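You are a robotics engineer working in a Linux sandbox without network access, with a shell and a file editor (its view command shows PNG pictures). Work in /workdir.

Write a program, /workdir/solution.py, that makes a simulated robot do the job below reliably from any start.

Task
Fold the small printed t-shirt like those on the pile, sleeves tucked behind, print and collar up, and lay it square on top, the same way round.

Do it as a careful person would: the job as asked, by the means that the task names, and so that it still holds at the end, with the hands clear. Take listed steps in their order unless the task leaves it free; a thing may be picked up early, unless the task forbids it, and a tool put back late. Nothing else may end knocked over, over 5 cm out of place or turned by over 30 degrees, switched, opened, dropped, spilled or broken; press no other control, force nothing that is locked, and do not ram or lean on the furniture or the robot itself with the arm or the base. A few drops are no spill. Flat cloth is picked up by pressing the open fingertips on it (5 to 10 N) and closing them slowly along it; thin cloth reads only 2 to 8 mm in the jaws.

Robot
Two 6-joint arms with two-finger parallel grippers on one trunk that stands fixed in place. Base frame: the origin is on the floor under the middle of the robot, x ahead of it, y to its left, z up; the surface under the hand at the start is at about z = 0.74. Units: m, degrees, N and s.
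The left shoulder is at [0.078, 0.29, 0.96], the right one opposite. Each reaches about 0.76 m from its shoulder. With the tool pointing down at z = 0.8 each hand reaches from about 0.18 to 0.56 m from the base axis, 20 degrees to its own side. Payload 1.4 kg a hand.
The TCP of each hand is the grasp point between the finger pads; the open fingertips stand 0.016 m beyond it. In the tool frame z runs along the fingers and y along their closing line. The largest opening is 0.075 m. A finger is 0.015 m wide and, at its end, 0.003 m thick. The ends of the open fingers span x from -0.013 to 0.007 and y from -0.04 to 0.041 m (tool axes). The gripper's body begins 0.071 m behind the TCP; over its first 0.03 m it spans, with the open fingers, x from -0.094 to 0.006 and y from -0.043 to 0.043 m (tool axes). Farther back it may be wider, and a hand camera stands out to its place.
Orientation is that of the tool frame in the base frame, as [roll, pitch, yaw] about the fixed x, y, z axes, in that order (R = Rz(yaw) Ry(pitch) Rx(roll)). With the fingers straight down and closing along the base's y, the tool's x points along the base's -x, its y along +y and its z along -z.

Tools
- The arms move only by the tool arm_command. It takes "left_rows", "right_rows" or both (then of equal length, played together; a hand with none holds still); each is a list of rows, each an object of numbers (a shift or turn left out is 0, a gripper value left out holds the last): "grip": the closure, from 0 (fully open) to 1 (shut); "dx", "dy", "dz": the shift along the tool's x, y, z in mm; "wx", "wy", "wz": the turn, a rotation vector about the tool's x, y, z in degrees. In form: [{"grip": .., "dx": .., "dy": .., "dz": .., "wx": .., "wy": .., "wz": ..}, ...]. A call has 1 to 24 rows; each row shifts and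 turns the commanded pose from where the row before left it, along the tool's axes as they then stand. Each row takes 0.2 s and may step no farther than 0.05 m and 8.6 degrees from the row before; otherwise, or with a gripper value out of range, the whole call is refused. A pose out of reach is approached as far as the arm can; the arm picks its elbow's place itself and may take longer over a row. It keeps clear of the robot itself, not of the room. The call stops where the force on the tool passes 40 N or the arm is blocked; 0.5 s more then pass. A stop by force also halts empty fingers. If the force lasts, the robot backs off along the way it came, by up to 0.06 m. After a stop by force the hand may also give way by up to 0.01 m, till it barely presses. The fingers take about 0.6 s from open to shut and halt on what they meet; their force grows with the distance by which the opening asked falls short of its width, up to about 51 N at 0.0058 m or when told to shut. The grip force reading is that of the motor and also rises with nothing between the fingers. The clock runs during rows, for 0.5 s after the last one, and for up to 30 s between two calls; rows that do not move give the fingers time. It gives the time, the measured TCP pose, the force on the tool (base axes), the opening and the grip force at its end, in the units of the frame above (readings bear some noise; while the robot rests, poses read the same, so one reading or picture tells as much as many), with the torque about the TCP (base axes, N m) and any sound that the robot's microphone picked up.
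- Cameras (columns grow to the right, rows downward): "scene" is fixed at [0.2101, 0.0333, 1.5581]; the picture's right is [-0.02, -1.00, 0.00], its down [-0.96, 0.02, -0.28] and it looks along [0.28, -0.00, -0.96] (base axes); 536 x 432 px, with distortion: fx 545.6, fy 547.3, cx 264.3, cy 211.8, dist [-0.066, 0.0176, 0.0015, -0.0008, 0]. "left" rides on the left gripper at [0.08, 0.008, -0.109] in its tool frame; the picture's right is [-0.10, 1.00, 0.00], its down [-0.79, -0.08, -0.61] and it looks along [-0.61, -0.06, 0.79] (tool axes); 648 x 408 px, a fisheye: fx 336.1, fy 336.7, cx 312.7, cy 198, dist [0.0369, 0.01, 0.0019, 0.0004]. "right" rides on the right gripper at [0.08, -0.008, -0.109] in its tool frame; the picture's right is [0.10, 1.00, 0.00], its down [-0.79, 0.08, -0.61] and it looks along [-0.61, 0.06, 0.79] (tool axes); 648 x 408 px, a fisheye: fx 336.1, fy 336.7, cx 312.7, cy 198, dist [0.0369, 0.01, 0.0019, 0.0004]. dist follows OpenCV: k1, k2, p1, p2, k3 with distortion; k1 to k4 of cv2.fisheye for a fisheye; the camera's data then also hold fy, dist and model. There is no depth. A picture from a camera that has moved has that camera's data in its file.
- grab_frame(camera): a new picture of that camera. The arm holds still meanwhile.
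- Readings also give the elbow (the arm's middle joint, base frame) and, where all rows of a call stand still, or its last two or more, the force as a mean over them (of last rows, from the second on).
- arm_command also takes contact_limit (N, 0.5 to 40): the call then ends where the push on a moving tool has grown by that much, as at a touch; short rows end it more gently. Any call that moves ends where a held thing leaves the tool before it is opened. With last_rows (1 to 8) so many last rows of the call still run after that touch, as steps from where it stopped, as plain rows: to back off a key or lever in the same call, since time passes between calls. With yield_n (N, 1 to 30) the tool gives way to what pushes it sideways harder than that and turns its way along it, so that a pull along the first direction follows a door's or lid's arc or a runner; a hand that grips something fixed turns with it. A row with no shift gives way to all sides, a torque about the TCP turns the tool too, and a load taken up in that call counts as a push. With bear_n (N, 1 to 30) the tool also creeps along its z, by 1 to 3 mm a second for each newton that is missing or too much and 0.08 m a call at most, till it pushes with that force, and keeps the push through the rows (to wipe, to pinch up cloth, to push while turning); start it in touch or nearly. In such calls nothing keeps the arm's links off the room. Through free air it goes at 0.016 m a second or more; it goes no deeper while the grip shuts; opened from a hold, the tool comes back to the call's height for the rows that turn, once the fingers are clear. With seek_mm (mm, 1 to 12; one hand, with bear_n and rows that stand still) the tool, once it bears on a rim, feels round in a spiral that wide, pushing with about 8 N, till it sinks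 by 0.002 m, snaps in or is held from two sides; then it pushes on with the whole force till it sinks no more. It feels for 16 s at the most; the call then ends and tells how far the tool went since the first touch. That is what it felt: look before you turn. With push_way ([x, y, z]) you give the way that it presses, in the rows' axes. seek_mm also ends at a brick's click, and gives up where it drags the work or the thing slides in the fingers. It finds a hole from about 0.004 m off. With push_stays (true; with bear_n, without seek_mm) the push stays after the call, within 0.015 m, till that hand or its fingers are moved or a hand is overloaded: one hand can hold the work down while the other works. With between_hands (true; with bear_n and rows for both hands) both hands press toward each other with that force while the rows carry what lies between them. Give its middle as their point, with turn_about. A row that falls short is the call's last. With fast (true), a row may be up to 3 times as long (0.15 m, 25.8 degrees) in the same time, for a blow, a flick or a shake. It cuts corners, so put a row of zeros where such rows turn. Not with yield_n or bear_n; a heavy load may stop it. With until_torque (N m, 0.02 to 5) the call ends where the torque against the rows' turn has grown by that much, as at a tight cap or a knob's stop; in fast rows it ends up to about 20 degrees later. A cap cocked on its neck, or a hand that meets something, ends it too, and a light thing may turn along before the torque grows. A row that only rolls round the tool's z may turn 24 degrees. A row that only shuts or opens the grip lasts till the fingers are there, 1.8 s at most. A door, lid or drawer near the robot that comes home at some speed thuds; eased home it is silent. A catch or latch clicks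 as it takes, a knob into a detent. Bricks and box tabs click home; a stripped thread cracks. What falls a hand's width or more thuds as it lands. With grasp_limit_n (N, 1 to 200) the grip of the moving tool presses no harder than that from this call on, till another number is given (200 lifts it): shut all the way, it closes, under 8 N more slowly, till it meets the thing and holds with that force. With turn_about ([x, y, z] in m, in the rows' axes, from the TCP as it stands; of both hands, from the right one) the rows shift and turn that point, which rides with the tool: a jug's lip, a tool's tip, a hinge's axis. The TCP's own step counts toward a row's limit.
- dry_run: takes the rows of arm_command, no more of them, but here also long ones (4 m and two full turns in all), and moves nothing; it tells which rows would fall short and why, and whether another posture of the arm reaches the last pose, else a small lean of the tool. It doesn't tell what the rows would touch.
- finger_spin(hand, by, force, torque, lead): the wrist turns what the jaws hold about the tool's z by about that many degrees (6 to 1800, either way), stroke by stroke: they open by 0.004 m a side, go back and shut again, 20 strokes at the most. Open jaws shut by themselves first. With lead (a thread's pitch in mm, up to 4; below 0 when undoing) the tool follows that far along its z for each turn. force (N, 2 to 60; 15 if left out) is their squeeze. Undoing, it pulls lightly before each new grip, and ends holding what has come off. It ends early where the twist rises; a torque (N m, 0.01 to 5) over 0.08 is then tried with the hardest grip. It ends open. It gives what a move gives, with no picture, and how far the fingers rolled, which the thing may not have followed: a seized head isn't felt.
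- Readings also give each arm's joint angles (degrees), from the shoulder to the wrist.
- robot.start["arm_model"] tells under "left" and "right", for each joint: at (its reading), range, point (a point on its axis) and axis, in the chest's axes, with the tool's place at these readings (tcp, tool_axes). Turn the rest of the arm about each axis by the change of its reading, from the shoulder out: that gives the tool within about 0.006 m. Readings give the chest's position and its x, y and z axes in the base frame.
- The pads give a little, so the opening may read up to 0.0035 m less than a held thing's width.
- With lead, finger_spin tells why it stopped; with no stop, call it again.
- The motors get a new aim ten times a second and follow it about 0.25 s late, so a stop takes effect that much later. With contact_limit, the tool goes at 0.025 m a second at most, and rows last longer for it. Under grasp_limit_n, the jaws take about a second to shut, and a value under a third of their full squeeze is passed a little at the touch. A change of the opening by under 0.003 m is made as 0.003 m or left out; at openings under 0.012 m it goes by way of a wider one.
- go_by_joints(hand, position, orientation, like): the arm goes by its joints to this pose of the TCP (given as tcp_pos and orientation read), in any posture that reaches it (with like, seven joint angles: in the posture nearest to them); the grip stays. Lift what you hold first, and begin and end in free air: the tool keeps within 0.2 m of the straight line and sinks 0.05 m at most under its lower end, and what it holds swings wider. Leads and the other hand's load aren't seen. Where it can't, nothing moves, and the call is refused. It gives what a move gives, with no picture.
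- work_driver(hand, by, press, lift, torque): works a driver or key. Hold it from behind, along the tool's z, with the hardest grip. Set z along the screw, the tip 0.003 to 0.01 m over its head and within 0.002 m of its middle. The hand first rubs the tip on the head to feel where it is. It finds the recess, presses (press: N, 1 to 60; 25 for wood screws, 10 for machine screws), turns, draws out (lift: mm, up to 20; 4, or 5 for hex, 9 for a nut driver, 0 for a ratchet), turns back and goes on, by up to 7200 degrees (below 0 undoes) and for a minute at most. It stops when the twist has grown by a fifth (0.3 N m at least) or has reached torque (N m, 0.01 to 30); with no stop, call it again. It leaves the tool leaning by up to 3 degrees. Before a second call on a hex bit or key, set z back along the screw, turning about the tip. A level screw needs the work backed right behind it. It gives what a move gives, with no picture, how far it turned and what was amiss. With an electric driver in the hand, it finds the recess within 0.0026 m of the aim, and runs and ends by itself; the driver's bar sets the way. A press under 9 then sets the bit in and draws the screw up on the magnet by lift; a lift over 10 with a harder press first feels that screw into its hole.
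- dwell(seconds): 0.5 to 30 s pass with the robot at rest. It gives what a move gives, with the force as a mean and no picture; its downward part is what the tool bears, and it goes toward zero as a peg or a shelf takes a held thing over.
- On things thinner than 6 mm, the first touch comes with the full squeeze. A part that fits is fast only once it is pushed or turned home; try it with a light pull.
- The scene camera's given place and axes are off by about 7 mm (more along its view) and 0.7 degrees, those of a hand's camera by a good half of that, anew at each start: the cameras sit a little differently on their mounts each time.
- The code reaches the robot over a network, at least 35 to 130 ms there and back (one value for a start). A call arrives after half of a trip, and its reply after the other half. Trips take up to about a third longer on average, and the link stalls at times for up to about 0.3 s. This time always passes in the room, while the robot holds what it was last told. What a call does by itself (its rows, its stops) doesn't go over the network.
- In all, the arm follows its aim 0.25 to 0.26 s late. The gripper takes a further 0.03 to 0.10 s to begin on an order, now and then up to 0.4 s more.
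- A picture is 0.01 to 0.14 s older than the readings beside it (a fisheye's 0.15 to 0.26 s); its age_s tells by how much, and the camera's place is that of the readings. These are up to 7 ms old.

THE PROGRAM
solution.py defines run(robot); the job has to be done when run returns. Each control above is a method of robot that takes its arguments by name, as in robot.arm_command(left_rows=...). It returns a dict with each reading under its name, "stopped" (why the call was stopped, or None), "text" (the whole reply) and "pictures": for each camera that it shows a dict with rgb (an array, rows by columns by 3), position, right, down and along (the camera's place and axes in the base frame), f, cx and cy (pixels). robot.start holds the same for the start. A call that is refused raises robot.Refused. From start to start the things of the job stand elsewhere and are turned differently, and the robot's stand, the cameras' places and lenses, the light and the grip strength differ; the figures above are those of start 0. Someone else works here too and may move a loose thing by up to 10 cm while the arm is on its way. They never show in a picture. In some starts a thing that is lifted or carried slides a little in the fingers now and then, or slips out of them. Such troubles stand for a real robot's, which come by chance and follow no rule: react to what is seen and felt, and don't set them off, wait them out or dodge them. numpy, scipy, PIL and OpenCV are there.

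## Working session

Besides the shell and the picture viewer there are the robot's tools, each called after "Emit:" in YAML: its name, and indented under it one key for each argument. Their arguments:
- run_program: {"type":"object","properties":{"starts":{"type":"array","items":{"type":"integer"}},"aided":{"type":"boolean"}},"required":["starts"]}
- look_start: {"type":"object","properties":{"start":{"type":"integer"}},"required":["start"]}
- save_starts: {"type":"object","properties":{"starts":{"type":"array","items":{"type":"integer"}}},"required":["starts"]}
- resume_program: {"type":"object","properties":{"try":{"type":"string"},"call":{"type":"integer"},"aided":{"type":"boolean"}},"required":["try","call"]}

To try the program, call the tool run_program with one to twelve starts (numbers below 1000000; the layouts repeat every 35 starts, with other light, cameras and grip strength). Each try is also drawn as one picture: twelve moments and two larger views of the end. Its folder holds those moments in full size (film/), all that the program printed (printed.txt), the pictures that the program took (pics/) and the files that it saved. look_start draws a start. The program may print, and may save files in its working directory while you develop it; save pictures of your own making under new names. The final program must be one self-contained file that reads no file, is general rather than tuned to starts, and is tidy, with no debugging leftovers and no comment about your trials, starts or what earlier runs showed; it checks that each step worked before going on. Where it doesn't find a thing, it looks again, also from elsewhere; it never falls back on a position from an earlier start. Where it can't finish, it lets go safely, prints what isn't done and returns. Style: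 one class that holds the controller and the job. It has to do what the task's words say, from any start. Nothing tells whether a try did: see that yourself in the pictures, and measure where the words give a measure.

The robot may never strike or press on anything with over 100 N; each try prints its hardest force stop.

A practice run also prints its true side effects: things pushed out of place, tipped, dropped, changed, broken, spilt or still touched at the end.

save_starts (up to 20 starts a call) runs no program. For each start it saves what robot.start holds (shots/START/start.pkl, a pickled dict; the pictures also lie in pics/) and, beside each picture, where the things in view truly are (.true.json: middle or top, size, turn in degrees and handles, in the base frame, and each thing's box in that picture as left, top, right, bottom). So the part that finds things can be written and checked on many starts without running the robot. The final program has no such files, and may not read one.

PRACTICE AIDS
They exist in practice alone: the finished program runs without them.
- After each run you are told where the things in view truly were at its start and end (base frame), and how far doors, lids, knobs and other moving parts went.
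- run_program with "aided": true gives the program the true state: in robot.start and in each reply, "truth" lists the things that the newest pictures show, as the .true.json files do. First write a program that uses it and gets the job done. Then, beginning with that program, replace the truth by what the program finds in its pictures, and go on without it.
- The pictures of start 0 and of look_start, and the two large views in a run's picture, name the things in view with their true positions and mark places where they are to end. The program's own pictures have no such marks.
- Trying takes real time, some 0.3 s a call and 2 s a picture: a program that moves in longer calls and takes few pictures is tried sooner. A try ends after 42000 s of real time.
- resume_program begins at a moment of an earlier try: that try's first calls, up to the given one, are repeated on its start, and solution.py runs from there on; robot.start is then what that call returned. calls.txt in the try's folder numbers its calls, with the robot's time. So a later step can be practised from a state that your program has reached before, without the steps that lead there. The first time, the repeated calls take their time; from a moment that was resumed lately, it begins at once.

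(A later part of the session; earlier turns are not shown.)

```bash
cd /workdir && cat src/d_job.py src/z_run.py
```

```text
    # ---- Finding things ----

    def aside(self, *hands):
        """The point of a path at which these hands, or both, are open and out of the scene camera's view."""
        poses = {hand: ([0.3, 0.42 * SIDE[hand], 1.0], tool(10 * SIDE[hand])) for hand in hands or SIDE}
        return dict(poses, opening=0.075)

    def survey(self):
        """Pictures of the table, first from above and then from the hands at one place after another."""
        yield self.look('scene')
        for hand in ('right', 'left'):
            for x, y in ((0.38, 0.38), (0.46, 0.25), (0.4, 0.53), (0.46, 0.05)):
                yield self.look_at(hand, np.array([x, y * SIDE[hand], TABLE]), 30 * SIDE[hand], -5, 0.37)
            self.move(self.aside(hand))

    def find_shirt(self):
        """The frame of the flat shirt."""
        for picture in self.survey():
            score, frame = self.flat_fit(picture)
            if score > 0.6:
                self.expect(frame, TABLE, [0.03, 0.03, 5, 0.001])
                if self.align(picture, FLAT_HALF):
                    return self.errors[THING][:3].copy()
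        raise Trouble('no flat shirt was found')

    def calibrate(self, shirt):
        """Measures the errors of arms and cameras against the flat shirt's outline. Gives its frame anew."""
        for hand, side in SIDE.items():
            fitted = 0
            for u, v, yaw, tilt, distance in ((0.2, 0.04, -20, -10, 0.36), (0.3, 0, 30, 22, 0.34),
                                              (0.36, 0, -10, 32, 0.34), (0.2, 0.02, -55, 8, 0.32),
                                              (0.25, -0.04, -90, 30, 0.33), (0.2, 0.08, -95, -15, 0.34),
                                              (0.12, 0.08, -30, -22, 0.3)):
                target = np.r_[place(shirt, u, v * side), TABLE]
                fitted += self.align(self.look_at(hand, target, yaw * side, tilt, distance), FLAT_HALF)
            self.move(self.aside(hand))
            if fitted < 3:
                raise Trouble(f"the {hand} hand's camera doesn't make out the shirt")
        return self.errors[THING][:3].copy()

    def views_of(self, pile, top):
        """Pictures from over the pile, by the hand on its side."""
        hand = 'left' if pile[1] > 0 else 'right'
        for yaw, v in ((70, 0.01), (20, 0), (-60, -0.01)):
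            yield self.look_at(hand, np.r_[place(pile, 0, v * SIDE[hand]), top], yaw * SIDE[hand], -20, 0.28)

    def measure_pile(self, pile, top):
        """The frame and height of the pile's top shirt, which is about there; None if no such thing shows."""
        fitted = 0
        for picture in self.views_of(pile, top):
            marks = [mark for mark, _ in find_prints(self.corrected(picture), top)
                     if np.linalg.norm(mark[:2] - pile[:2]) < 0.14]
            if marks and not fitted:
                self.expect(marks[0], top - FOLDED_THICKNESS / 2, [0.02, 0.02, 10, 0.015])
            if marks or fitted:
                fitted += self.align(picture, FOLDED_HALF, thick=True)
        if fitted:
            return self.errors[THING][:3].copy(), self.errors[THING][3] + FOLDED_THICKNESS / 2

    def find_pile(self, shirt):
        top = TABLE + 3 * FOLDED_THICKNESS
        for picture in self.survey():
            for mark, _ in find_prints(self.corrected(picture), top):
                if np.linalg.norm(mark[:2] - place(shirt, PRINT_U)) > 0.15:
                    found = self.measure_pile(np.r_[mark[:2], 0], top)
                    if found:
                        self.move(self.aside())
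                        return found
        raise Trouble('no pile was found')

    def find_tucked(self, shirt, side):
        """The frame of the shirt by its print and the hem's corner on the side that is still open."""
        mark, points = self.cloth_near(shirt)
        outward = local(shirt, points) @ [-1, side]
        corner = points[outward > outward.max() - 0.006].mean(0) + 0.002 * (side * way(shirt[2] + 90) - way(shirt[2]))
        heading = heading_of(mark - corner) + side * heading_of([PRINT_U, HALF_WIDTH])
        if abs(np.linalg.norm(mark - corner) - np.hypot(PRINT_U, HALF_WIDTH)) > 0.04:
            raise Trouble("the shirt's open side doesn't lie flat")
        return shifted(np.r_[corner, heading], 0, -side * HALF_WIDTH)

    def find_strip(self, shirt):
        """The frame of the shirt with both sides tucked under, at the middle of its last fold, and its width there."""
        mark, points = self.cloth_near(shirt)
        frame = np.r_[mark, shirt[2]]
        for _ in range(2):
            u, v = local(frame, points).T
            stations = np.arange(-0.26, 0.041, 0.02)
            rows = [v[np.abs(u - station) < 0.01] for station in stations]
            if min(map(len, rows)) == 0:
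                raise Trouble('the shirt is bunched up')
            slope, middle = np.polyfit(stations, [(row.max() + row.min()) / 2 for row in rows], 1)
            frame = shifted(frame, 0, middle, heading_of([1, slope]))
        u, v = local(frame, points).T
        fold = u[np.abs(v) < 0.015].mean() + np.ptp(u[np.abs(v) < 0.015]) / 2 - UPPER_LENGTH
        row = v[np.abs(u - fold) < 0.02]
        return shifted(frame, fold, (row.max() + row.min()) / 2), np.ptp(row)

    # ---- Handling cloth ----

    def reaching(self, hand, point, heading):
        """Tool axes for pressing on that point with the jaws across the heading, tilted as far as the reach needs."""
        tilt = np.interp(self.distance(hand, point), [0.44, 0.57, 0.65], [0, 30, 40])
        bearing = heading_of(point - self.arms[hand]['points'][0, :2])
        leeway = max(0, tilt - 20)
        return tool(heading + np.clip(bearing - heading, -leeway, leeway), tilt)

    def press_on(self, spots, opening, force):
        """Sets the open fingertips down on these spots {hand: (place on the table, tool axes)}."""
        def above(height, **more):
            return dict({hand: (np.r_[point, TABLE + height], axes) for hand, (point, axes) in spots.items()}, **more)

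        self.move(above(0.06, opening=opening), above(0.02, step=0.02), above(0, step=0.008),
                  above(0, press=force, rows=3))

    def pinch(self, spots):
        """Pinches up the cloth on these spots, trying again where the jaws stay empty."""
        for force in (7, 9, 10):
            self.press_on(spots, 0.048, force)
            self.set_jaws(spots, 0, grasp_limit_n=45)
            spots = {hand: spot for hand, spot in spots.items() if not self.holds(hand)}
            if not spots:
                return
            self.set_jaws(spots, 0.02)
        raise Trouble('the jaws found no cloth')

    def holds(self, hand):
        return 0.001 < self.reading[hand + '_opening'] < 0.015

    def raised(self, height, hands=SIDE):
        return {hand: (self.goal[hand][0] + height * UP, self.goal[hand][1]) for hand in hands}

    def release(self):
        self.set_jaws(SIDE, 0.022)
        self.move(self.raised(0.08), self.aside())

    def pull_closer(self, shirt, by):
        """Slides the flat shirt by its hem toward the robot."""
        axes = tool(shirt[2], -15)
        self.move({hand: (np.r_[place(shirt, 0.03, 0.12 * side), 0.88], axes) for hand, side in SIDE.items()})
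        self.press_on({hand: (place(shirt, 0.03, 0.1 * side), axes) for hand, side in SIDE.items()}, 0.075, 4)
        pulled = {hand: (np.r_[place(shirt, 0.03 - by, 0.1 * side), TABLE], axes) for hand, side in SIDE.items()}
        self.move(dict(pulled, press=4, step=0.01), dict(pulled, rows=2))
        self.move(dict(self.raised(0.1), step=0.03), self.aside())

    def tuck(self, shirt, end, side, near, far, lift, beyond):
        """Lifts the shirt by that side's fold line and lays it in the end frame with the side underneath."""
        def hanging(frame, out, height, roll, step):
            point = {'step': step}
            for hand, (u, v) in lines.items():
                tip = place(frame, u + (0.004 if hand == far else -0.004), side * (v + out))
                lean = -side * inward * roll
                if hand == near:
                    crowding = inward * (tip[1] - 0.003 * frame[2])
                    lean = max(lean, np.interp(crowding, [-0.14, -0.04, 0.07], [-35, 0, 38]))
                turned = spin(UP * np.radians(frame[2] - shirt[2])) @ spots[hand][1]
                point[hand] = (np.r_[tip, TABLE + height], leaned(turned, frame[2] + 90 * inward, lean))
            return point

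        inward, lines = SIDE[far], {near: HEM_PINCH, far: SHOULDER_PINCH}
        while self.distance(far, place(shirt, lines[far][0], side * lines[far][1])) > PINCH_REACH + 0.01:
            lines[far] = (lines[far][0] - 0.005, lines[far][1])
        hem, shoulder = (place(shirt, u, side * v) for u, v in lines.values())
        spots = {near: (hem, tool(shirt[2], np.interp(hem[0], [0.22, 0.29], [-20, 0]))),
                 far: (shoulder, self.reaching(far, shoulder, shirt[2]))}
        across = shirt[2] + 90 * inward
        over = {hand: (np.r_[point + 0.07 * SIDE[hand] * way(shirt[2] + 90), 0.88], axes)
                for hand, (point, axes) in spots.items()}
        lean = np.interp(hem[1] * inward, [-0.05, 0.08], [0, 38])
        if lean > 8:
            # The near hand pinches first and leans out of the other arm's way.
            self.move({near: over[near]})
            self.pinch({near: spots[near]})
            self.move({near: (np.r_[hem, TABLE + 0.01], leaned(spots[near][1], across, lean)), far: over[far]})
            self.pinch({far: spots[far]})
        else:
            self.move(over)
            self.pinch(spots)
        back = lift - 0.03
        self.move(hanging(shirt, -0.025, 0.06, 6, 0.03), hanging((shirt + end) / 2, -0.6 * back, 0.9 * lift, 14, 0.035),
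                  hanging(end, -back, lift, 20, 0.035), hanging(end, -back, lift, 20, 0.035))
        self.move(hanging(end, 0.01 - back, lift - 0.025, 20, 0.02), hanging(end, -0.045, 0.075, 20, 0.022),
                  hanging(end, beyond - 0.012, 0.03, 20, 0.02), hanging(end, beyond, 0.018, 20, 0.02))
        self.release()

    def tuck_sides(self, shirt, pile):
        """Tucks both sides of the flat shirt under. Gives the frame that it was laid in."""
        near, far = ('left', 'right') if place(shirt, 0.2)[1] > -0.012 else ('right', 'left')
        side = SIDE[far]
        for _ in range(3):
            excess = self.distance(far, place(shirt, SHOULDER_PINCH[0], side * SHOULDER_PINCH[1])) - PINCH_REACH
            room = shirt[0] - HEM_X + 0.01
            if excess < 0.005 or room < 0.02:
                break
            self.pull_closer(shirt, min(1.15 * excess + 0.01, room))
            shirt = self.find_shirt()
        end = np.array([HEM_X, side * max(-0.035, side * shirt[1] + 0.02), 20 * side])
        corners = place(pile, *whole(FOLDED_HALF).T)
        gap = (side * local(end, corners)[:, 1]).min() - HEM_PINCH[1]
        if side * pile[1] > 0 and gap < 0.06:
            end[1] -= side * (0.06 - gap)
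        self.tuck(shirt, end, side, near, far, LIFTS[0], 0.0)
        shirt = self.find_tucked(end, -side)
        self.tuck(shirt, shirt, -side, near, far, LIFTS[1], 0.008)
        return shirt

    def lay_on(self, strip, width, pile, top):
        """Lifts the strip by its middle, so that it hangs in two halves, and lays it on the pile."""
        spread = min(FOLD_PINCH, width / 2 - 0.022)

        def held(frame, u, z, step, v=spread + 0.003, tilt=CARRY_TILT):
            return dict({hand: (np.r_[place(frame, u, v * side), z], tool(frame[2] - 90 * side, tilt))
                         for hand, side in SIDE.items()}, step=step)

        self.move(held(strip, 0, TABLE + 0.15, 0.048, spread + 0.04, 38))
        self.pinch({hand: (place(strip, 0, spread * side), tool(strip[2] - 90 * side, 38)) for hand, side in SIDE.items()})
        far_edge, near_edge = FOLDED_LENGTH / 2 + 0.01, -FOLDED_LENGTH / 2
        self.move(held(strip, 0.01, TABLE + 0.12, 0.03, tilt=38), held(strip, 0.02, top + UPPER_LENGTH + 0.04, 0.04),
                  held(pile, far_edge, top + UPPER_LENGTH + 0.04, 0.035),
                  dict(held(pile, far_edge, top + UPPER_LENGTH + 0.035, 0.035), rows=2))
        self.move(held(pile, far_edge, top + UPPER_LENGTH, 0.02), held(pile, near_edge + 0.035, top + 0.035, 0.025),
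                  held(pile, near_edge + 0.015, top + 0.025, 0.02))
        self.release()

    def slide_pile(self, pile, top, by):
        """Pushes the pile sideways along the table, toward its left if `by` is positive."""
        hand, toward = 'left' if pile[1] > 0 else 'right', np.sign(by)
        tilt, gap = (-12, 0.04) if toward == SIDE[hand] else (0, 0.02)
        axes = tool(pile[2] - 90 * toward, tilt)

        def at(v, z, **more):
            return dict({hand: (np.r_[place(pile, -0.005, v - toward * FOLDED_WIDTH / 2), z], axes)}, **more)

        low = TABLE + 0.009
        self.move(at(-toward * gap, top + 0.1, opening=0.075), at(-toward * gap, top + 0.02, step=0.03),
                  at(-toward * gap, low, step=0.015))
        self.move(at(by, low, step=0.008), at(by, low), at(by - toward * 0.012, low, step=0.01),
                  at(by - toward * 0.02, top + 0.1, step=0.03))

    def within_reach(self, pile, top):
        """Slides the pile toward the middle if the hand of the other side can't carry as far as its far edge."""
        hand = 'right' if pile[1] > 0 else 'left'
        for _ in range(2):
            by = 0.0
            while self.distance(hand, place(pile, FOLDED_LENGTH / 2 + 0.01, (FOLD_PINCH + by) * SIDE[hand])) > CARRY_REACH:
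                by += 0.005
                if by > 0.25:
                    raise Trouble('the pile is out of reach')
            if by < 0.012:
                break
            self.slide_pile(pile, top, by * SIDE[hand])
            pile, top = self.measure_pile(shifted(pile, 0, by * SIDE[hand]), top)
            self.move(self.aside())
        return pile, top

    # ---- The job ----

    def run(self):
        self.move(self.aside())
        shirt = self.calibrate(self.find_shirt())
        pile, top = self.find_pile(shirt)
        shirt = self.tuck_sides(shirt, pile)
        home = pile
        pile, top = self.within_reach(pile, top)
        self.lay_on(*self.find_strip(shirt), pile, top)
        if np.linalg.norm(pile[:2] - home[:2]) > 0.03:
            self.slide_pile(pile, top + 0.03, local(pile, home)[1] * 0.9)
            pile = shifted(pile, 0, local(pile, home)[1] * 0.9)
        for picture in self.views_of(pile, top + 0.02):
            pass
        self.move(self.aside())


def run(robot):
    ShirtFolder(robot).run()
```

```bash
cd /workdir && cat dev/build.sh dev/devsub.py dev/v2.py dev/ev.py dev/vw.py dev/tr.py dev/fake.py dev/fake_more.py dev/piles.py; ls runs | tail -30
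```

```text
#!/bin/bash
# build.sh [variants file]: dev build; build.sh final: the program alone
cd /workdir
if [ "$1" = final ]; then cat src/*.py > solution.py; else cat src/[a-y]*.py dev/devsub.py ${1:-dev/novars.py} > solution.py; fi


import os,sys,time,json,traceback
NO=int(os.getcwd().split('start')[-1].split('_')[0])
def note(*a):
    with open('log.txt','a') as f: print(*[np.round(x,4).tolist() if isinstance(x,(np.ndarray,float)) else x for x in a],file=f)
def caller():
    f=sys._getframe(2); o=[]
    while f and f.f_code.co_name!='run':
        if f.f_code.co_name not in('move','set_jaws','send','look','wrapped'): o.append(f.f_code.co_name)
        f=f.f_back
    return o[0] if o else 'run'
class Dev(ShirtFolder):
    t0=time.time()
    def send(s,rows,**k):
        r=super().send(rows,**k); tag=caller(); R=s.reading
        if 'grasp_limit_n' in k: tag='close'
        o=f"{tag:10s} t={R['time']} r={time.time()-s.t0:.0f} n{len(rows)}"
        for h in SIDE:
            p=s.true_chain(h,s.joints(h))[0]
            o+=" | %.3f %.3f %.3f e(%d %d %d) Fz%.0f o%.1f"%(*p,*np.round((p-s.goal[h][0])*1000),R[h+'_force'][2],1000*R[h+'_opening'])
        extra=[l for l in R['text'].split('\n') if l and not l.startswith(('left_','right_','time','chest','left joints','right joints','stops so'))]
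        if extra: o+='\n      ! '+' | '.join(extra).replace('out of reach, approached as far as the arm can','OOR')[:260]
        note(o)
        with open('rec.jsonl','a') as f: print(json.dumps(dict(tag=tag,t=R['time'],**{h:dict(q=R[h+'_joint angles'],F=R[h+'_force'],g=s.goal[h][0].tolist()) for h in SIDE})),file=f)
        return r
    def move(s,*path):
        super().move(*path)
        if sys._getframe(1).f_code.co_name=='lay_on' and len(path)==4: s.look('scene')
    npic=0
    def look(s,camera):
        g=s.robot.grab_frame; out={}
        class Tap:
            def grab_frame(_,camera): out.update(g(camera=camera)); return out
        rob,s.robot=s.robot,Tap()
        try: p=super().look(camera)
        finally: s.robot=rob
        c=s.corrected(p); s.npic+=1; tag=caller()
        if tag=='look_at': tag=sys._getframe(2).f_code.co_name
        with open('views.jsonl','a') as f: print(json.dumps(dict(tag=tag,name=camera,sum=int(p['rgb'].sum()),raw={k:np.asarray(v).tolist() for k,v in p.items() if k not in('rgb','smooth')},errors=s.errors.tolist(),truth=[t for t in out.get('truth',[]) if t['name'].startswith(('small','folded'))],**{k:np.asarray(c[k]).tolist() for k in('position','right','down','along','f','fy','cx','cy','dist','model')})),file=f)
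        return p
    def align(s,*a,**k):
        r=super().align(*a,**k); note('   align',r,s.errors[THING]); return r
def logged(name):
    f=getattr(Dev,name)
    def wrapped(s,*a,**k):
        r=f(s,*a,**k); note('>>',name,*(r if isinstance(r,tuple) else [r])); return r
    setattr(Dev,name,wrapped)
for n in [n for n in vars(ShirtFolder) if n.startswith(('find_','calibrate','measure_','inspect'))]: logged(n)
def run(robot):
    globals().update(VARS.get(NO,{})); note(VARS.get(NO,{}))
    try: globals().get('JOB',Dev.run)(Dev(robot))
    except Exception: note(traceback.format_exc()); print(traceback.format_exc()[-300:])
def V(vh,vs,f,t=38): return dict(HEM_PINCH=(0.022,vh),SHOULDER_PINCH=(0.4,vs),FOLD_PINCH=f,CARRY_TILT=t)
VARS={27:V(.075,.075,.05),13:V(.075,.075,.05),4:V(.07,.07,.04),17:V(.07,.07,.04),3:V(.062,.068,.036),12:V(.062,.068,.036),
      31:V(.07,.07,.055),30:V(.07,.07,.055,60),16:V(.07,.07,.04,60),5:V(.07,.07,.04,60),1:V(.07,.07,.055,60),14:V(.07,.07,.045)}
# ev.py run starts|all mode: f = final views, t = after each tuck
exec(open('/workdir/dev/vw.py').read())
run,st,mode=sys.argv[1:4]; ims=[]
def pile_of(V):
    for v in V[::-1]:
        P=[t for t in v['truth'] if t['name'].startswith('folded') and t['centre'][2]>0.785]
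        if P: return np.r_[P[0]['centre'][:2],P[0]['yaw']+90]
for n,d in tries(run,st):
    V=views(d); L=open(d+'/log.txt').read().split('\n'); var=L[0].replace('_PINCH','').replace("'",'').replace(' ','')
    cl=' '.join('/'.join(re.findall(r' o([\d.]+)',l)).replace('75.0','-') for l in L if l.startswith('close'))
    print(n,var,cl,[l.split()[-1] for l in L if l.startswith('>> find_strip')],[l.strip()[:130] for l in L if l.startswith('      !') or 'Trouble:' in l or l.startswith('SAY')][:4])
    if 't' in mode:
        for v in [v for v in V if v['tag']=='cloth_near'][:2]:
            T=[t for t in v['truth'] if t['name'].startswith('small')]; p=pix(v)
            m=min(find_prints(p,0.746),key=lambda r:abs(r[0][1]))[0]
            ims.append(show(top_view(p,m,0.746,np.arange(0.16,-0.37,-0.0016),np.arange(0.25,-0.25,-0.0016)),str(n)))
    if 'f' in mode and any(l.startswith('>> find_strip') for l in L):
        last=[v for v in V if v['tag']=='views_of'][-3:]; F=pile_of(V)
        if F is None: F=np.array(PILES[n%35])
        us,vs=np.arange(0.165,-0.165,-0.001),np.arange(0.155,-0.155,-0.001); T=[top_view(pix(v),F,0.815,us,vs) for v in last]
        for k in (0,2):
            t=T[k].copy()
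            for o in T[1],T[2-k]: t=np.where(np.isnan(t),o,t)
            o=show(t,str(n)); cv2.rectangle(o,(155-94,165-114),(155+94,165+114),(0,200,0),1); ims.append(o)
grid(ims,6)
# recorded views of a try, with the program's classes
import sys,glob,json,pickle,numpy as np,cv2,re,os
sys.path.insert(0,'/workdir/dev')
exec(''.join(open(f).read() for f in sorted(glob.glob('/workdir/src/[a-y]*.py'))))
exec(open('/workdir/dev/piles.py').read())
np.set_printoptions(precision=3,suppress=True,linewidth=220)
LUT=(255*(np.arange(256)/255)**0.5).astype('u1')
def tries(run,st='all'):
    for d in sorted(glob.glob(f'/workdir/runs/{int(run):03d}_*'),key=lambda d:int(d.split('start')[1].split('_')[0])):
        n=int(d.split('start')[1].split('_')[0])
        if st=='all' or str(n) in st.split(','): yield n,d
def views(d):
    V=[json.loads(l) for l in open(d+'/views.jsonl')]; fs=sorted(glob.glob(d+'/pics/*.png')); fs=[f for f in fs if not os.path.basename(f).startswith('000')]
    for v,f in zip(V,fs): assert f.endswith(v['name']+'.png'),(f,v['name']); v['file']=f
    return V[:len(fs)]
def pix(v,raw=False):
    p={k:(np.array(x) if isinstance(x,list) and k not in('truth',) else x) for k,x in (v['raw'] if raw else v).items()}
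    p['rgb']=cv2.imread(v['file'])[...,::-1].copy(); p['smooth']=cv2.GaussianBlur(p['rgb'].astype('f4'),(0,0),0.9); return p
def show(t,text=''):
    o=np.ascontiguousarray(LUT[np.nan_to_num(t).clip(0,255).astype('u1')][...,::-1]); cv2.putText(o,text,(4,14),0,.45,(0,140,0),1); return o
def grid(ims,cols,f='/workdir/dev/sheet.png'):
    h=max(i.shape[0] for i in ims); w=max(i.shape[1] for i in ims); ims=[np.pad(i,((0,h-i.shape[0]),(0,w-i.shape[1]),(0,0))) for i in ims]
    while len(ims)%cols: ims.append(ims[0]*0)
    cv2.imwrite(f,np.vstack([np.hstack(ims[i:i+cols]) for i in range(0,len(ims),cols)]))
class Stub:
    def __init__(s,n): s.start=pickle.load(open(f'/workdir/shots/{n%35}/start.pkl','rb'))
# truth of the cloth at each scene look, in the frame of the strip / the pile
exec(open('/workdir/dev/vw.py').read())
for n,d in tries(*sys.argv[1:3]):
    V=views(d); o='%3d'%n; L=open(d+'/log.txt').read()
    g=lambda v:[t for t in v['truth'] if t['name'].startswith('small')]
    m=re.findall(r'>> find_strip (\[.*?\])',L)
    if not m: continue
    F=np.array(eval(m[-1])); f=lambda F,t:' '.join('(%d %d)'%tuple(1000*local(F,np.array(p))) for p in t['own_corners']+[t['neck']])
    t=g([v for v in V if v['tag']=='cloth_near'][-1])
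    if t: o+=' strip '+f(F,t[0])
    P=[t for v in V for t in v['truth'] if t['name'].startswith('folded') and t['centre'][2]>0.785]; t=g(V[-1])
    if t and P: o+=' | laid '+f(np.r_[P[-1]['centre'][:2],P[-1]['yaw']+90],t[0])+' top %.0f open %.2f'%(1000*(t[0]['top_z']-0.802),t[0]['lies_open']); o+=' C '+' '.join('(%d %d)'%tuple(1000*local(np.r_[P[-1]['centre'][:2],P[-1]['yaw']+90],np.array(p))) for p in t[0]['corners']) if len(sys.argv)>3 else ''
    print(o)
# kinematic stand-in for the robot, with rendered pictures: checks rows, clearances and the flow
import sys,pickle,json,os,numpy as np,importlib.util,time,cv2
sys.path.insert(0,'/workdir/dev')
from scipy.spatial.transform import Rotation as Rot
exec(open('/workdir/dev/piles.py').read())
import coll; S,B=pickle.load(open('/workdir/dev/coll.pkl','rb'))
class Fake:
    class Refused(Exception): pass
    def __init__(s,i):
        s.start=pickle.load(open(f'/workdir/shots/{i%35}/start.pkl','rb')); T={}
        for c in ('scene','left','right'):
            for t in json.load(open(f'/workdir/shots/{i%35}/pics/000_{c}.true.json'))['things']: T[(t['name'],tuple(t['centre']))]=t
        s.truth=list(T.values()); s.now=dict(s.start); s.now['text']=''; s.now['stopped']=None
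        s.P={h:(np.array(s.now[h+'_tcp_pos']),Rot.from_euler('xyz',s.now[h+'_orientation'],degrees=True).as_matrix()) for h in('left','right')}
    def arm_command(s,left_rows=None,right_rows=None,**k):
        n=0
        for h,rows in(('left',left_rows),('right',right_rows)):
            if not rows: continue
            assert len(rows)<=24; n=len(rows); p,R=s.P[h]
            for r in rows:
                d=np.array([r.get(a,0) for a in('dx','dy','dz')])/1000; w=np.array([r.get(a,0) for a in('wx','wy','wz')])
                assert np.linalg.norm(d)<=0.05 and np.linalg.norm(w)<=8.6,(d,w)
                p=p+R@d; R=R@Rot.from_rotvec(np.radians(w)).as_matrix()
                if 'grip' in r: assert 0<=r['grip']<=1; s.now[h+'_opening']=max(0.005,0.075*(1-r['grip']))
            s.P[h]=(p,R); s.now[h+'_tcp_pos']=p.tolist(); s.now[h+'_orientation']=Rot.from_matrix(R).as_euler('xyz',degrees=True).tolist()
            s.now[h+'_joint angles']=np.insert(np.degrees(s.c.posture[h]),2,0).tolist()
        s.now['time']=round(s.now['time']+0.2*n+0.5,1); return dict(s.now)
    def grab_frame(s,camera): return dict(pictures={camera:s.start['pictures'][camera]})
def one(i):
    d=f'/tmp/fake/start{i}'; os.system(f'rm -rf {d}; mkdir -p {d}'); os.chdir(d)
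    sp=importlib.util.spec_from_file_location('sol','/workdir/solution.py'); m=importlib.util.module_from_spec(sp); sp.loader.exec_module(m)
    f=Fake(i); T=[t for t in f.truth if t['name'].startswith('small')][0]; D=m.Dev
    a=m.heading_of(np.array(T['neck'][:2])-T['centre'][:2]); st=dict(shirt=np.r_[T['centre'][:2]-0.231*m.way(a),a],pile=np.array(PILES[i%35]))
    arms={h:coll.Arm(f.start['arm_model'][h]) for h in m.SIDE}; Q=[]; W=[]; E=[]
    init,aim,send,pull=D.__init__,D.aim,D.send,D.pull_closer
    def init2(s,r): init(s,r); f.c=s
    def aim2(s,h,tip,axes,press):
        r=aim(s,h,tip,axes,press); Q.append([coll.frames(arms[x],s.posture[x],m.SIDE[x]) for x in m.SIDE])
        p,R,_=s.true_chain(h,s.posture[h]); E.append((np.linalg.norm(p-tip),np.degrees(np.linalg.norm(m.unspin(R@axes.T))),h[0])); return r
    def send2(s,rows,**k):
        if Q:
            F=np.array(Q); g=coll.gap(F[:,0],F[:,1],S); b=np.minimum(coll.body(F[:,0],S,B),coll.body(F[:,1],S,B)); z=min((coll.centres(F[:,i],S)[:,16:,2]-S[16:,3]).min() for i in (0,1))-0.74
            e=max(E); w=[t%v for t,v,bad in(('arm%.0f',g.min()*1000,g.min()<0.012),('body%.0f',b.min()*1000,b.min()<0.006),('z%.0f',z*1000,z<0.008),('short%s%.0f',(e[2],e[0]*1000),e[0]>0.006),('turn%.0f',max(x[1] for x in E),max(x[1] for x in E)>TURN)) if bad]
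            if w: W.append('%s@%.0f '%(sys._getframe(2).f_code.co_name,s.reading['time'])+','.join(w))
        Q.clear(); E.clear(); return send(s,rows,**k)
    def pull2(s,shirt,by): pull(s,shirt,by); st['shirt']=m.shifted(shirt,-by); W.append('pull%.0f'%(by*1000))
    def find_shirt(s): s.errors[m.THING][:3]=st['shirt']; return st['shirt']
    def measure(s,p,top): list(s.views_of(st['pile'],0.802)); return st['pile'],0.802
    def find_pile(s,shirt): r=s.measure_pile(0,0); s.move(s.aside()); return r
    D.__init__,D.aim,D.send,D.pull_closer,D.find_shirt,D.measure_pile,D.find_pile=init2,aim2,send2,pull2,find_shirt,measure,find_pile
    D.align=lambda *a,**k:True; D.find_tucked=lambda s,F,side:F; D.find_strip=lambda s,F:(m.shifted(F,0.218),0.165)
    if os.path.exists('/workdir/dev/fake_more.py'): exec(open('/workdir/dev/fake_more.py').read(),dict(globals(),**locals()))
    t=time.time(); m.run(f); return ' '.join(map(str,(i,'cpu %.0f'%(time.time()-t),'sim',f.now['time'],'; '.join(W))))
TURN=float(os.environ.get('TURN',99))
if __name__=='__main__':
    import multiprocessing as mp
    with mp.Pool(2) as p:
        for l in p.imap(one,list(map(int,sys.argv[1:])) or range(35)): print(l)
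slide=D.slide_pile
def slide2(s,pile,top,by): slide(s,pile,top,by); st['pile']=m.shifted(pile,0,by); W.append('slide%.0f'%(1000*by))
D.slide_pile=slide2
PILES= [(0.435, -0.326, -9.0), (0.318, -0.342, 1.0), (0.346, -0.385, 3.0), (0.376, -0.299, -2.0), (0.362, -0.329, -13.0), (0.379, -0.261, 9.0), (0.334, -0.442, 9.0), (0.302, -0.384, 12.0), (0.438, -0.482, 2.0), (0.306, -0.301, 3.0), (0.35, -0.481, -4.0), (0.34, -0.43, -2.0), (0.345, -0.372, 13.0), (0.378, -0.337, 10.0), (0.423, -0.48, 4.0), (0.308, -0.38, -5.0), (0.351, -0.365, -9.0), (0.415, -0.333, 5.0), (0.288, -0.271, 3.0), (0.371, -0.412, -17.0), (0.437, -0.429, -4.0), (0.297, -0.36, 2.0), (0.472, -0.33, -4.0), (0.327, -0.398, -8.0), (0.301, -0.376, -5.0), (0.362, -0.406, -2.0), (0.294, -0.379, -2.0), (0.366, -0.329, 2.0), (0.292, -0.339, 5.0), (0.307, -0.353, -13.0), (0.374, -0.389, 11.0), (0.398, -0.325, -1.0), (0.306, -0.345, 3.0), (0.319, -0.464, -4.0), (0.312, -0.337, 6.0)]
014_start14
014_start22
014_start24
014_start3
014_start5
014_start8
015_start0
015_start10
015_start14
015_start17
015_start19
015_start2
015_start20
015_start22
015_start25
015_start33
015_start6
015_start8
016_start1
016_start12
016_start13
016_start14
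016_start16
016_start17
016_start27
016_start3
016_start30
016_start31
016_start4
016_start5
```

View /workdir/start0/pics/000_scene.png

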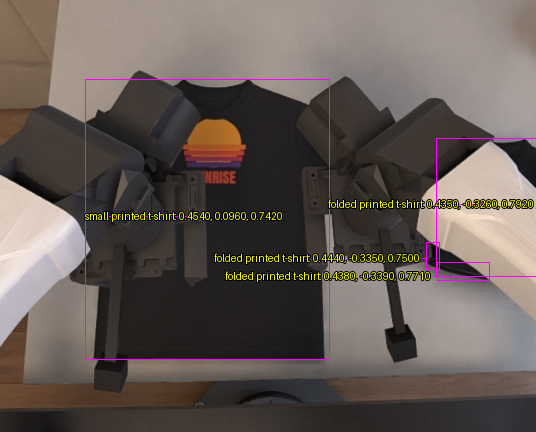

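```bash
cd /workdir && python3 dev/ev.py 16 all f; python3 dev/tr.py 16 all c; cat dev/t4.py; ls runs/016_start5; cat runs/016_start5/printed.txt | head
```

```text
1 {HEM:(0.022,0.07),SHOULDER:(0.4,0.07),FOLD:0.055,CARRY_TILT:60} 3.0/- 3.0/4.0 3.0/3.0 3.2/3.7 ['0.1493'] []
3 {HEM:(0.022,0.062),SHOULDER:(0.4,0.068),FOLD:0.036,CARRY_TILT:38} 3.2/- 3.0/4.3 4.0/3.2 5.3/2.5 ['0.1561'] []
4 {HEM:(0.022,0.07),SHOULDER:(0.4,0.07),FOLD:0.04,CARRY_TILT:38} 2.9/74.9 2.9/4.4 2.9/3.1 4.4/5.5 ['0.1504'] []
5 {HEM:(0.022,0.07),SHOULDER:(0.4,0.07),FOLD:0.04,CARRY_TILT:60} 3.1/2.9 3.1/3.4 4.7/3.9 ['0.1482'] []
12 {HEM:(0.022,0.062),SHOULDER:(0.4,0.068),FOLD:0.036,CARRY_TILT:38}  [] ["! left hand OOR: row 10 (row 10: the arm would meet the robot's body; short by 0.004 m and 1.0 degrees)", "! left hand OOR: row 1 (row 1: the arm would meet the robot's body; short by 0.022 m and 2.0 degrees)", "! left hand OOR: row 1 (row 1: the arm would meet the robot's body; short by 0.022 m and 3.0 degrees)", "! left hand OOR: row 1 (row 1: the arm would meet the robot's body; short by 0.021 m and 3.0 degrees)"]
13 {HEM:(0.022,0.075),SHOULDER:(0.4,0.075),FOLD:0.05,CARRY_TILT:38} 3.0/- 3.0/2.7 [] ["<run_path>.Trouble: the shirt's open side doesn't lie flat"]
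14 {HEM:(0.022,0.07),SHOULDER:(0.4,0.07),FOLD:0.045,CARRY_TILT:38} 74.9/3.1 3.4/3.1 3.1/3.6 5.2/4.7 ['0.1575'] []
16 {HEM:(0.022,0.07),SHOULDER:(0.4,0.07),FOLD:0.04,CARRY_TILT:60} 3.0/- 3.0/3.4 2.9/74.9 2.9/2.9 5.5/4.9 ['0.1519'] []
17 {HEM:(0.022,0.07),SHOULDER:(0.4,0.07),FOLD:0.04,CARRY_TILT:38} 3.0/3.0 3.0/3.4 5.7/4.9 ['0.147'] []
27 {HEM:(0.022,0.075),SHOULDER:(0.4,0.075),FOLD:0.05,CARRY_TILT:38} 3.0/- 2.9/3.0 3.6/3.0 6.1/4.0 ['0.1581'] []
30 {HEM:(0.022,0.07),SHOULDER:(0.4,0.07),FOLD:0.055,CARRY_TILT:60} 3.3/- 3.3/4.2 3.0/3.0 4.5/4.8 ['0.1481'] []
31 {HEM:(0.022,0.07),SHOULDER:(0.4,0.07),FOLD:0.055,CARRY_TILT:38} 3.6/- 3.6/3.4 3.0/3.0 4.9/1.8 ['0.1455'] []
  1 strip (-216 -12) (-228 -33) (108 -21) (119 21) (200 8) | laid (106 21) (77 -91) (8 -41) (35 8) (77 -14) top 41 open 0.25 C (-121 -58) (77 -91) (92 89) (-109 71)
  3 strip (-203 -13) (-218 -34) (111 -10) (130 18) (215 12) | laid (83 20) (68 -49) (45 -105) (54 -40) (100 8) top 36 open 0.29 C (-101 -72) (61 -115) (103 103) (-97 84)
  4 strip (-202 -37) (-228 -33) (107 -28) (144 18) (203 3) | laid (83 -31) (74 -76) (-5 -25) (37 17) (86 -4) top 43 open 0.23 C (-105 -62) (69 -83) (102 71) (-93 79)
  5 strip (-203 -9) (-204 -11) (87 8) (125 42) (218 12) | laid (62 30) (79 -54) (0 10) (53 19) (95 12) top 42 open 0.25 C (-105 87) (-111 -55) (82 -85) (96 97)
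 14 strip (-214 25) (-201 17) (134 -31) (120 25) (215 -8) | laid (85 51) (69 -42) (57 -23) (19 25) (99 -8) top 37 open 0.27 C (-103 81) (-105 -74) (90 -113) (83 86)
 16 strip (-204 -4) (-211 -2) (115 -17) (137 15) (218 10) | laid (48 27) (68 -40) (11 -19) (41 20) (88 -4) top 46 open 0.22 C (-108 -61) (92 -68) (101 79) (-102 77)
 17 strip (-219 -2) (-221 -15) (101 -30) (116 8) (202 7) | laid (90 53) (63 -40) (5 -27) (34 0) (83 15) top 41 open 0.25 C (-112 81) (-105 -64) (61 -88) (78 107)
 27 strip (-206 17) (-211 -16) (124 -21) (128 11) (215 8) | laid (93 83) (59 -97) (30 22) (58 32) (102 5) top 37 open 0.29 C (-103 79) (-100 -70) (63 -107) (87 128)
 30 strip (-195 -23) (-214 -29) (123 -27) (144 13) (217 6) | laid (70 16) (51 -72) (26 -16) (38 26) (91 0) top 44 open 0.25 C (-112 73) (-120 -64) (73 -85) (93 94)
 31 strip (-200 -10) (-205 -7) (108 -26) (139 14) (217 9) | laid (89 62) (51 -65) (88 -40) (69 -8) (111 37) top 36 open 0.29 C (-102 74) (-97 -68) (82 -123) (95 121)
exec(open('/workdir/dev/vw.py').read()); import coll
ims=[]
fs=[f'shots/{n}/pics/000_scene.json' for n in range(35)]+[d+'/pics/000_scene.json' for d in glob.glob('runs/01[1-3]*') if int(d.split('start')[1])>34]
seen=set()
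for f in fs:
    if not os.path.exists(f): f=sorted(glob.glob(os.path.dirname(f)+'/*scene.json'))[0]
    p={k:(np.array(v) if isinstance(v,list) else v) for k,v in json.load(open(f)).items()}
    if tuple(p['position']) in seen: continue
    seen.add(tuple(p['position'])); im=cv2.imread(f[:-4]+'png'); p['smooth']=im.astype('f4')
    t=top_view(p,np.zeros(3),0.745,np.arange(0.85,0.05,-0.005),np.arange(0.5,-0.6,-0.005)); o=show(t[...,::-1],re.findall(r'(\d+)/pics',f)[0])
    for sg in(1,-1): cv2.polylines(o,[((np.array([.5,.85])-place(np.array([.235,-.035*sg,20*sg]),np.array([0,.45,.45,0]),np.array([.09,.09,-.09,-.17])*sg)[:,::-1])/.005).astype('i4')],True,(0,255,0),1)
    ims.append(o)
grid(ims,9)
calls.txt
film
film.png
log.txt
pics
printed.txt
rec.jsonl
solution.py
views.jsonl
```

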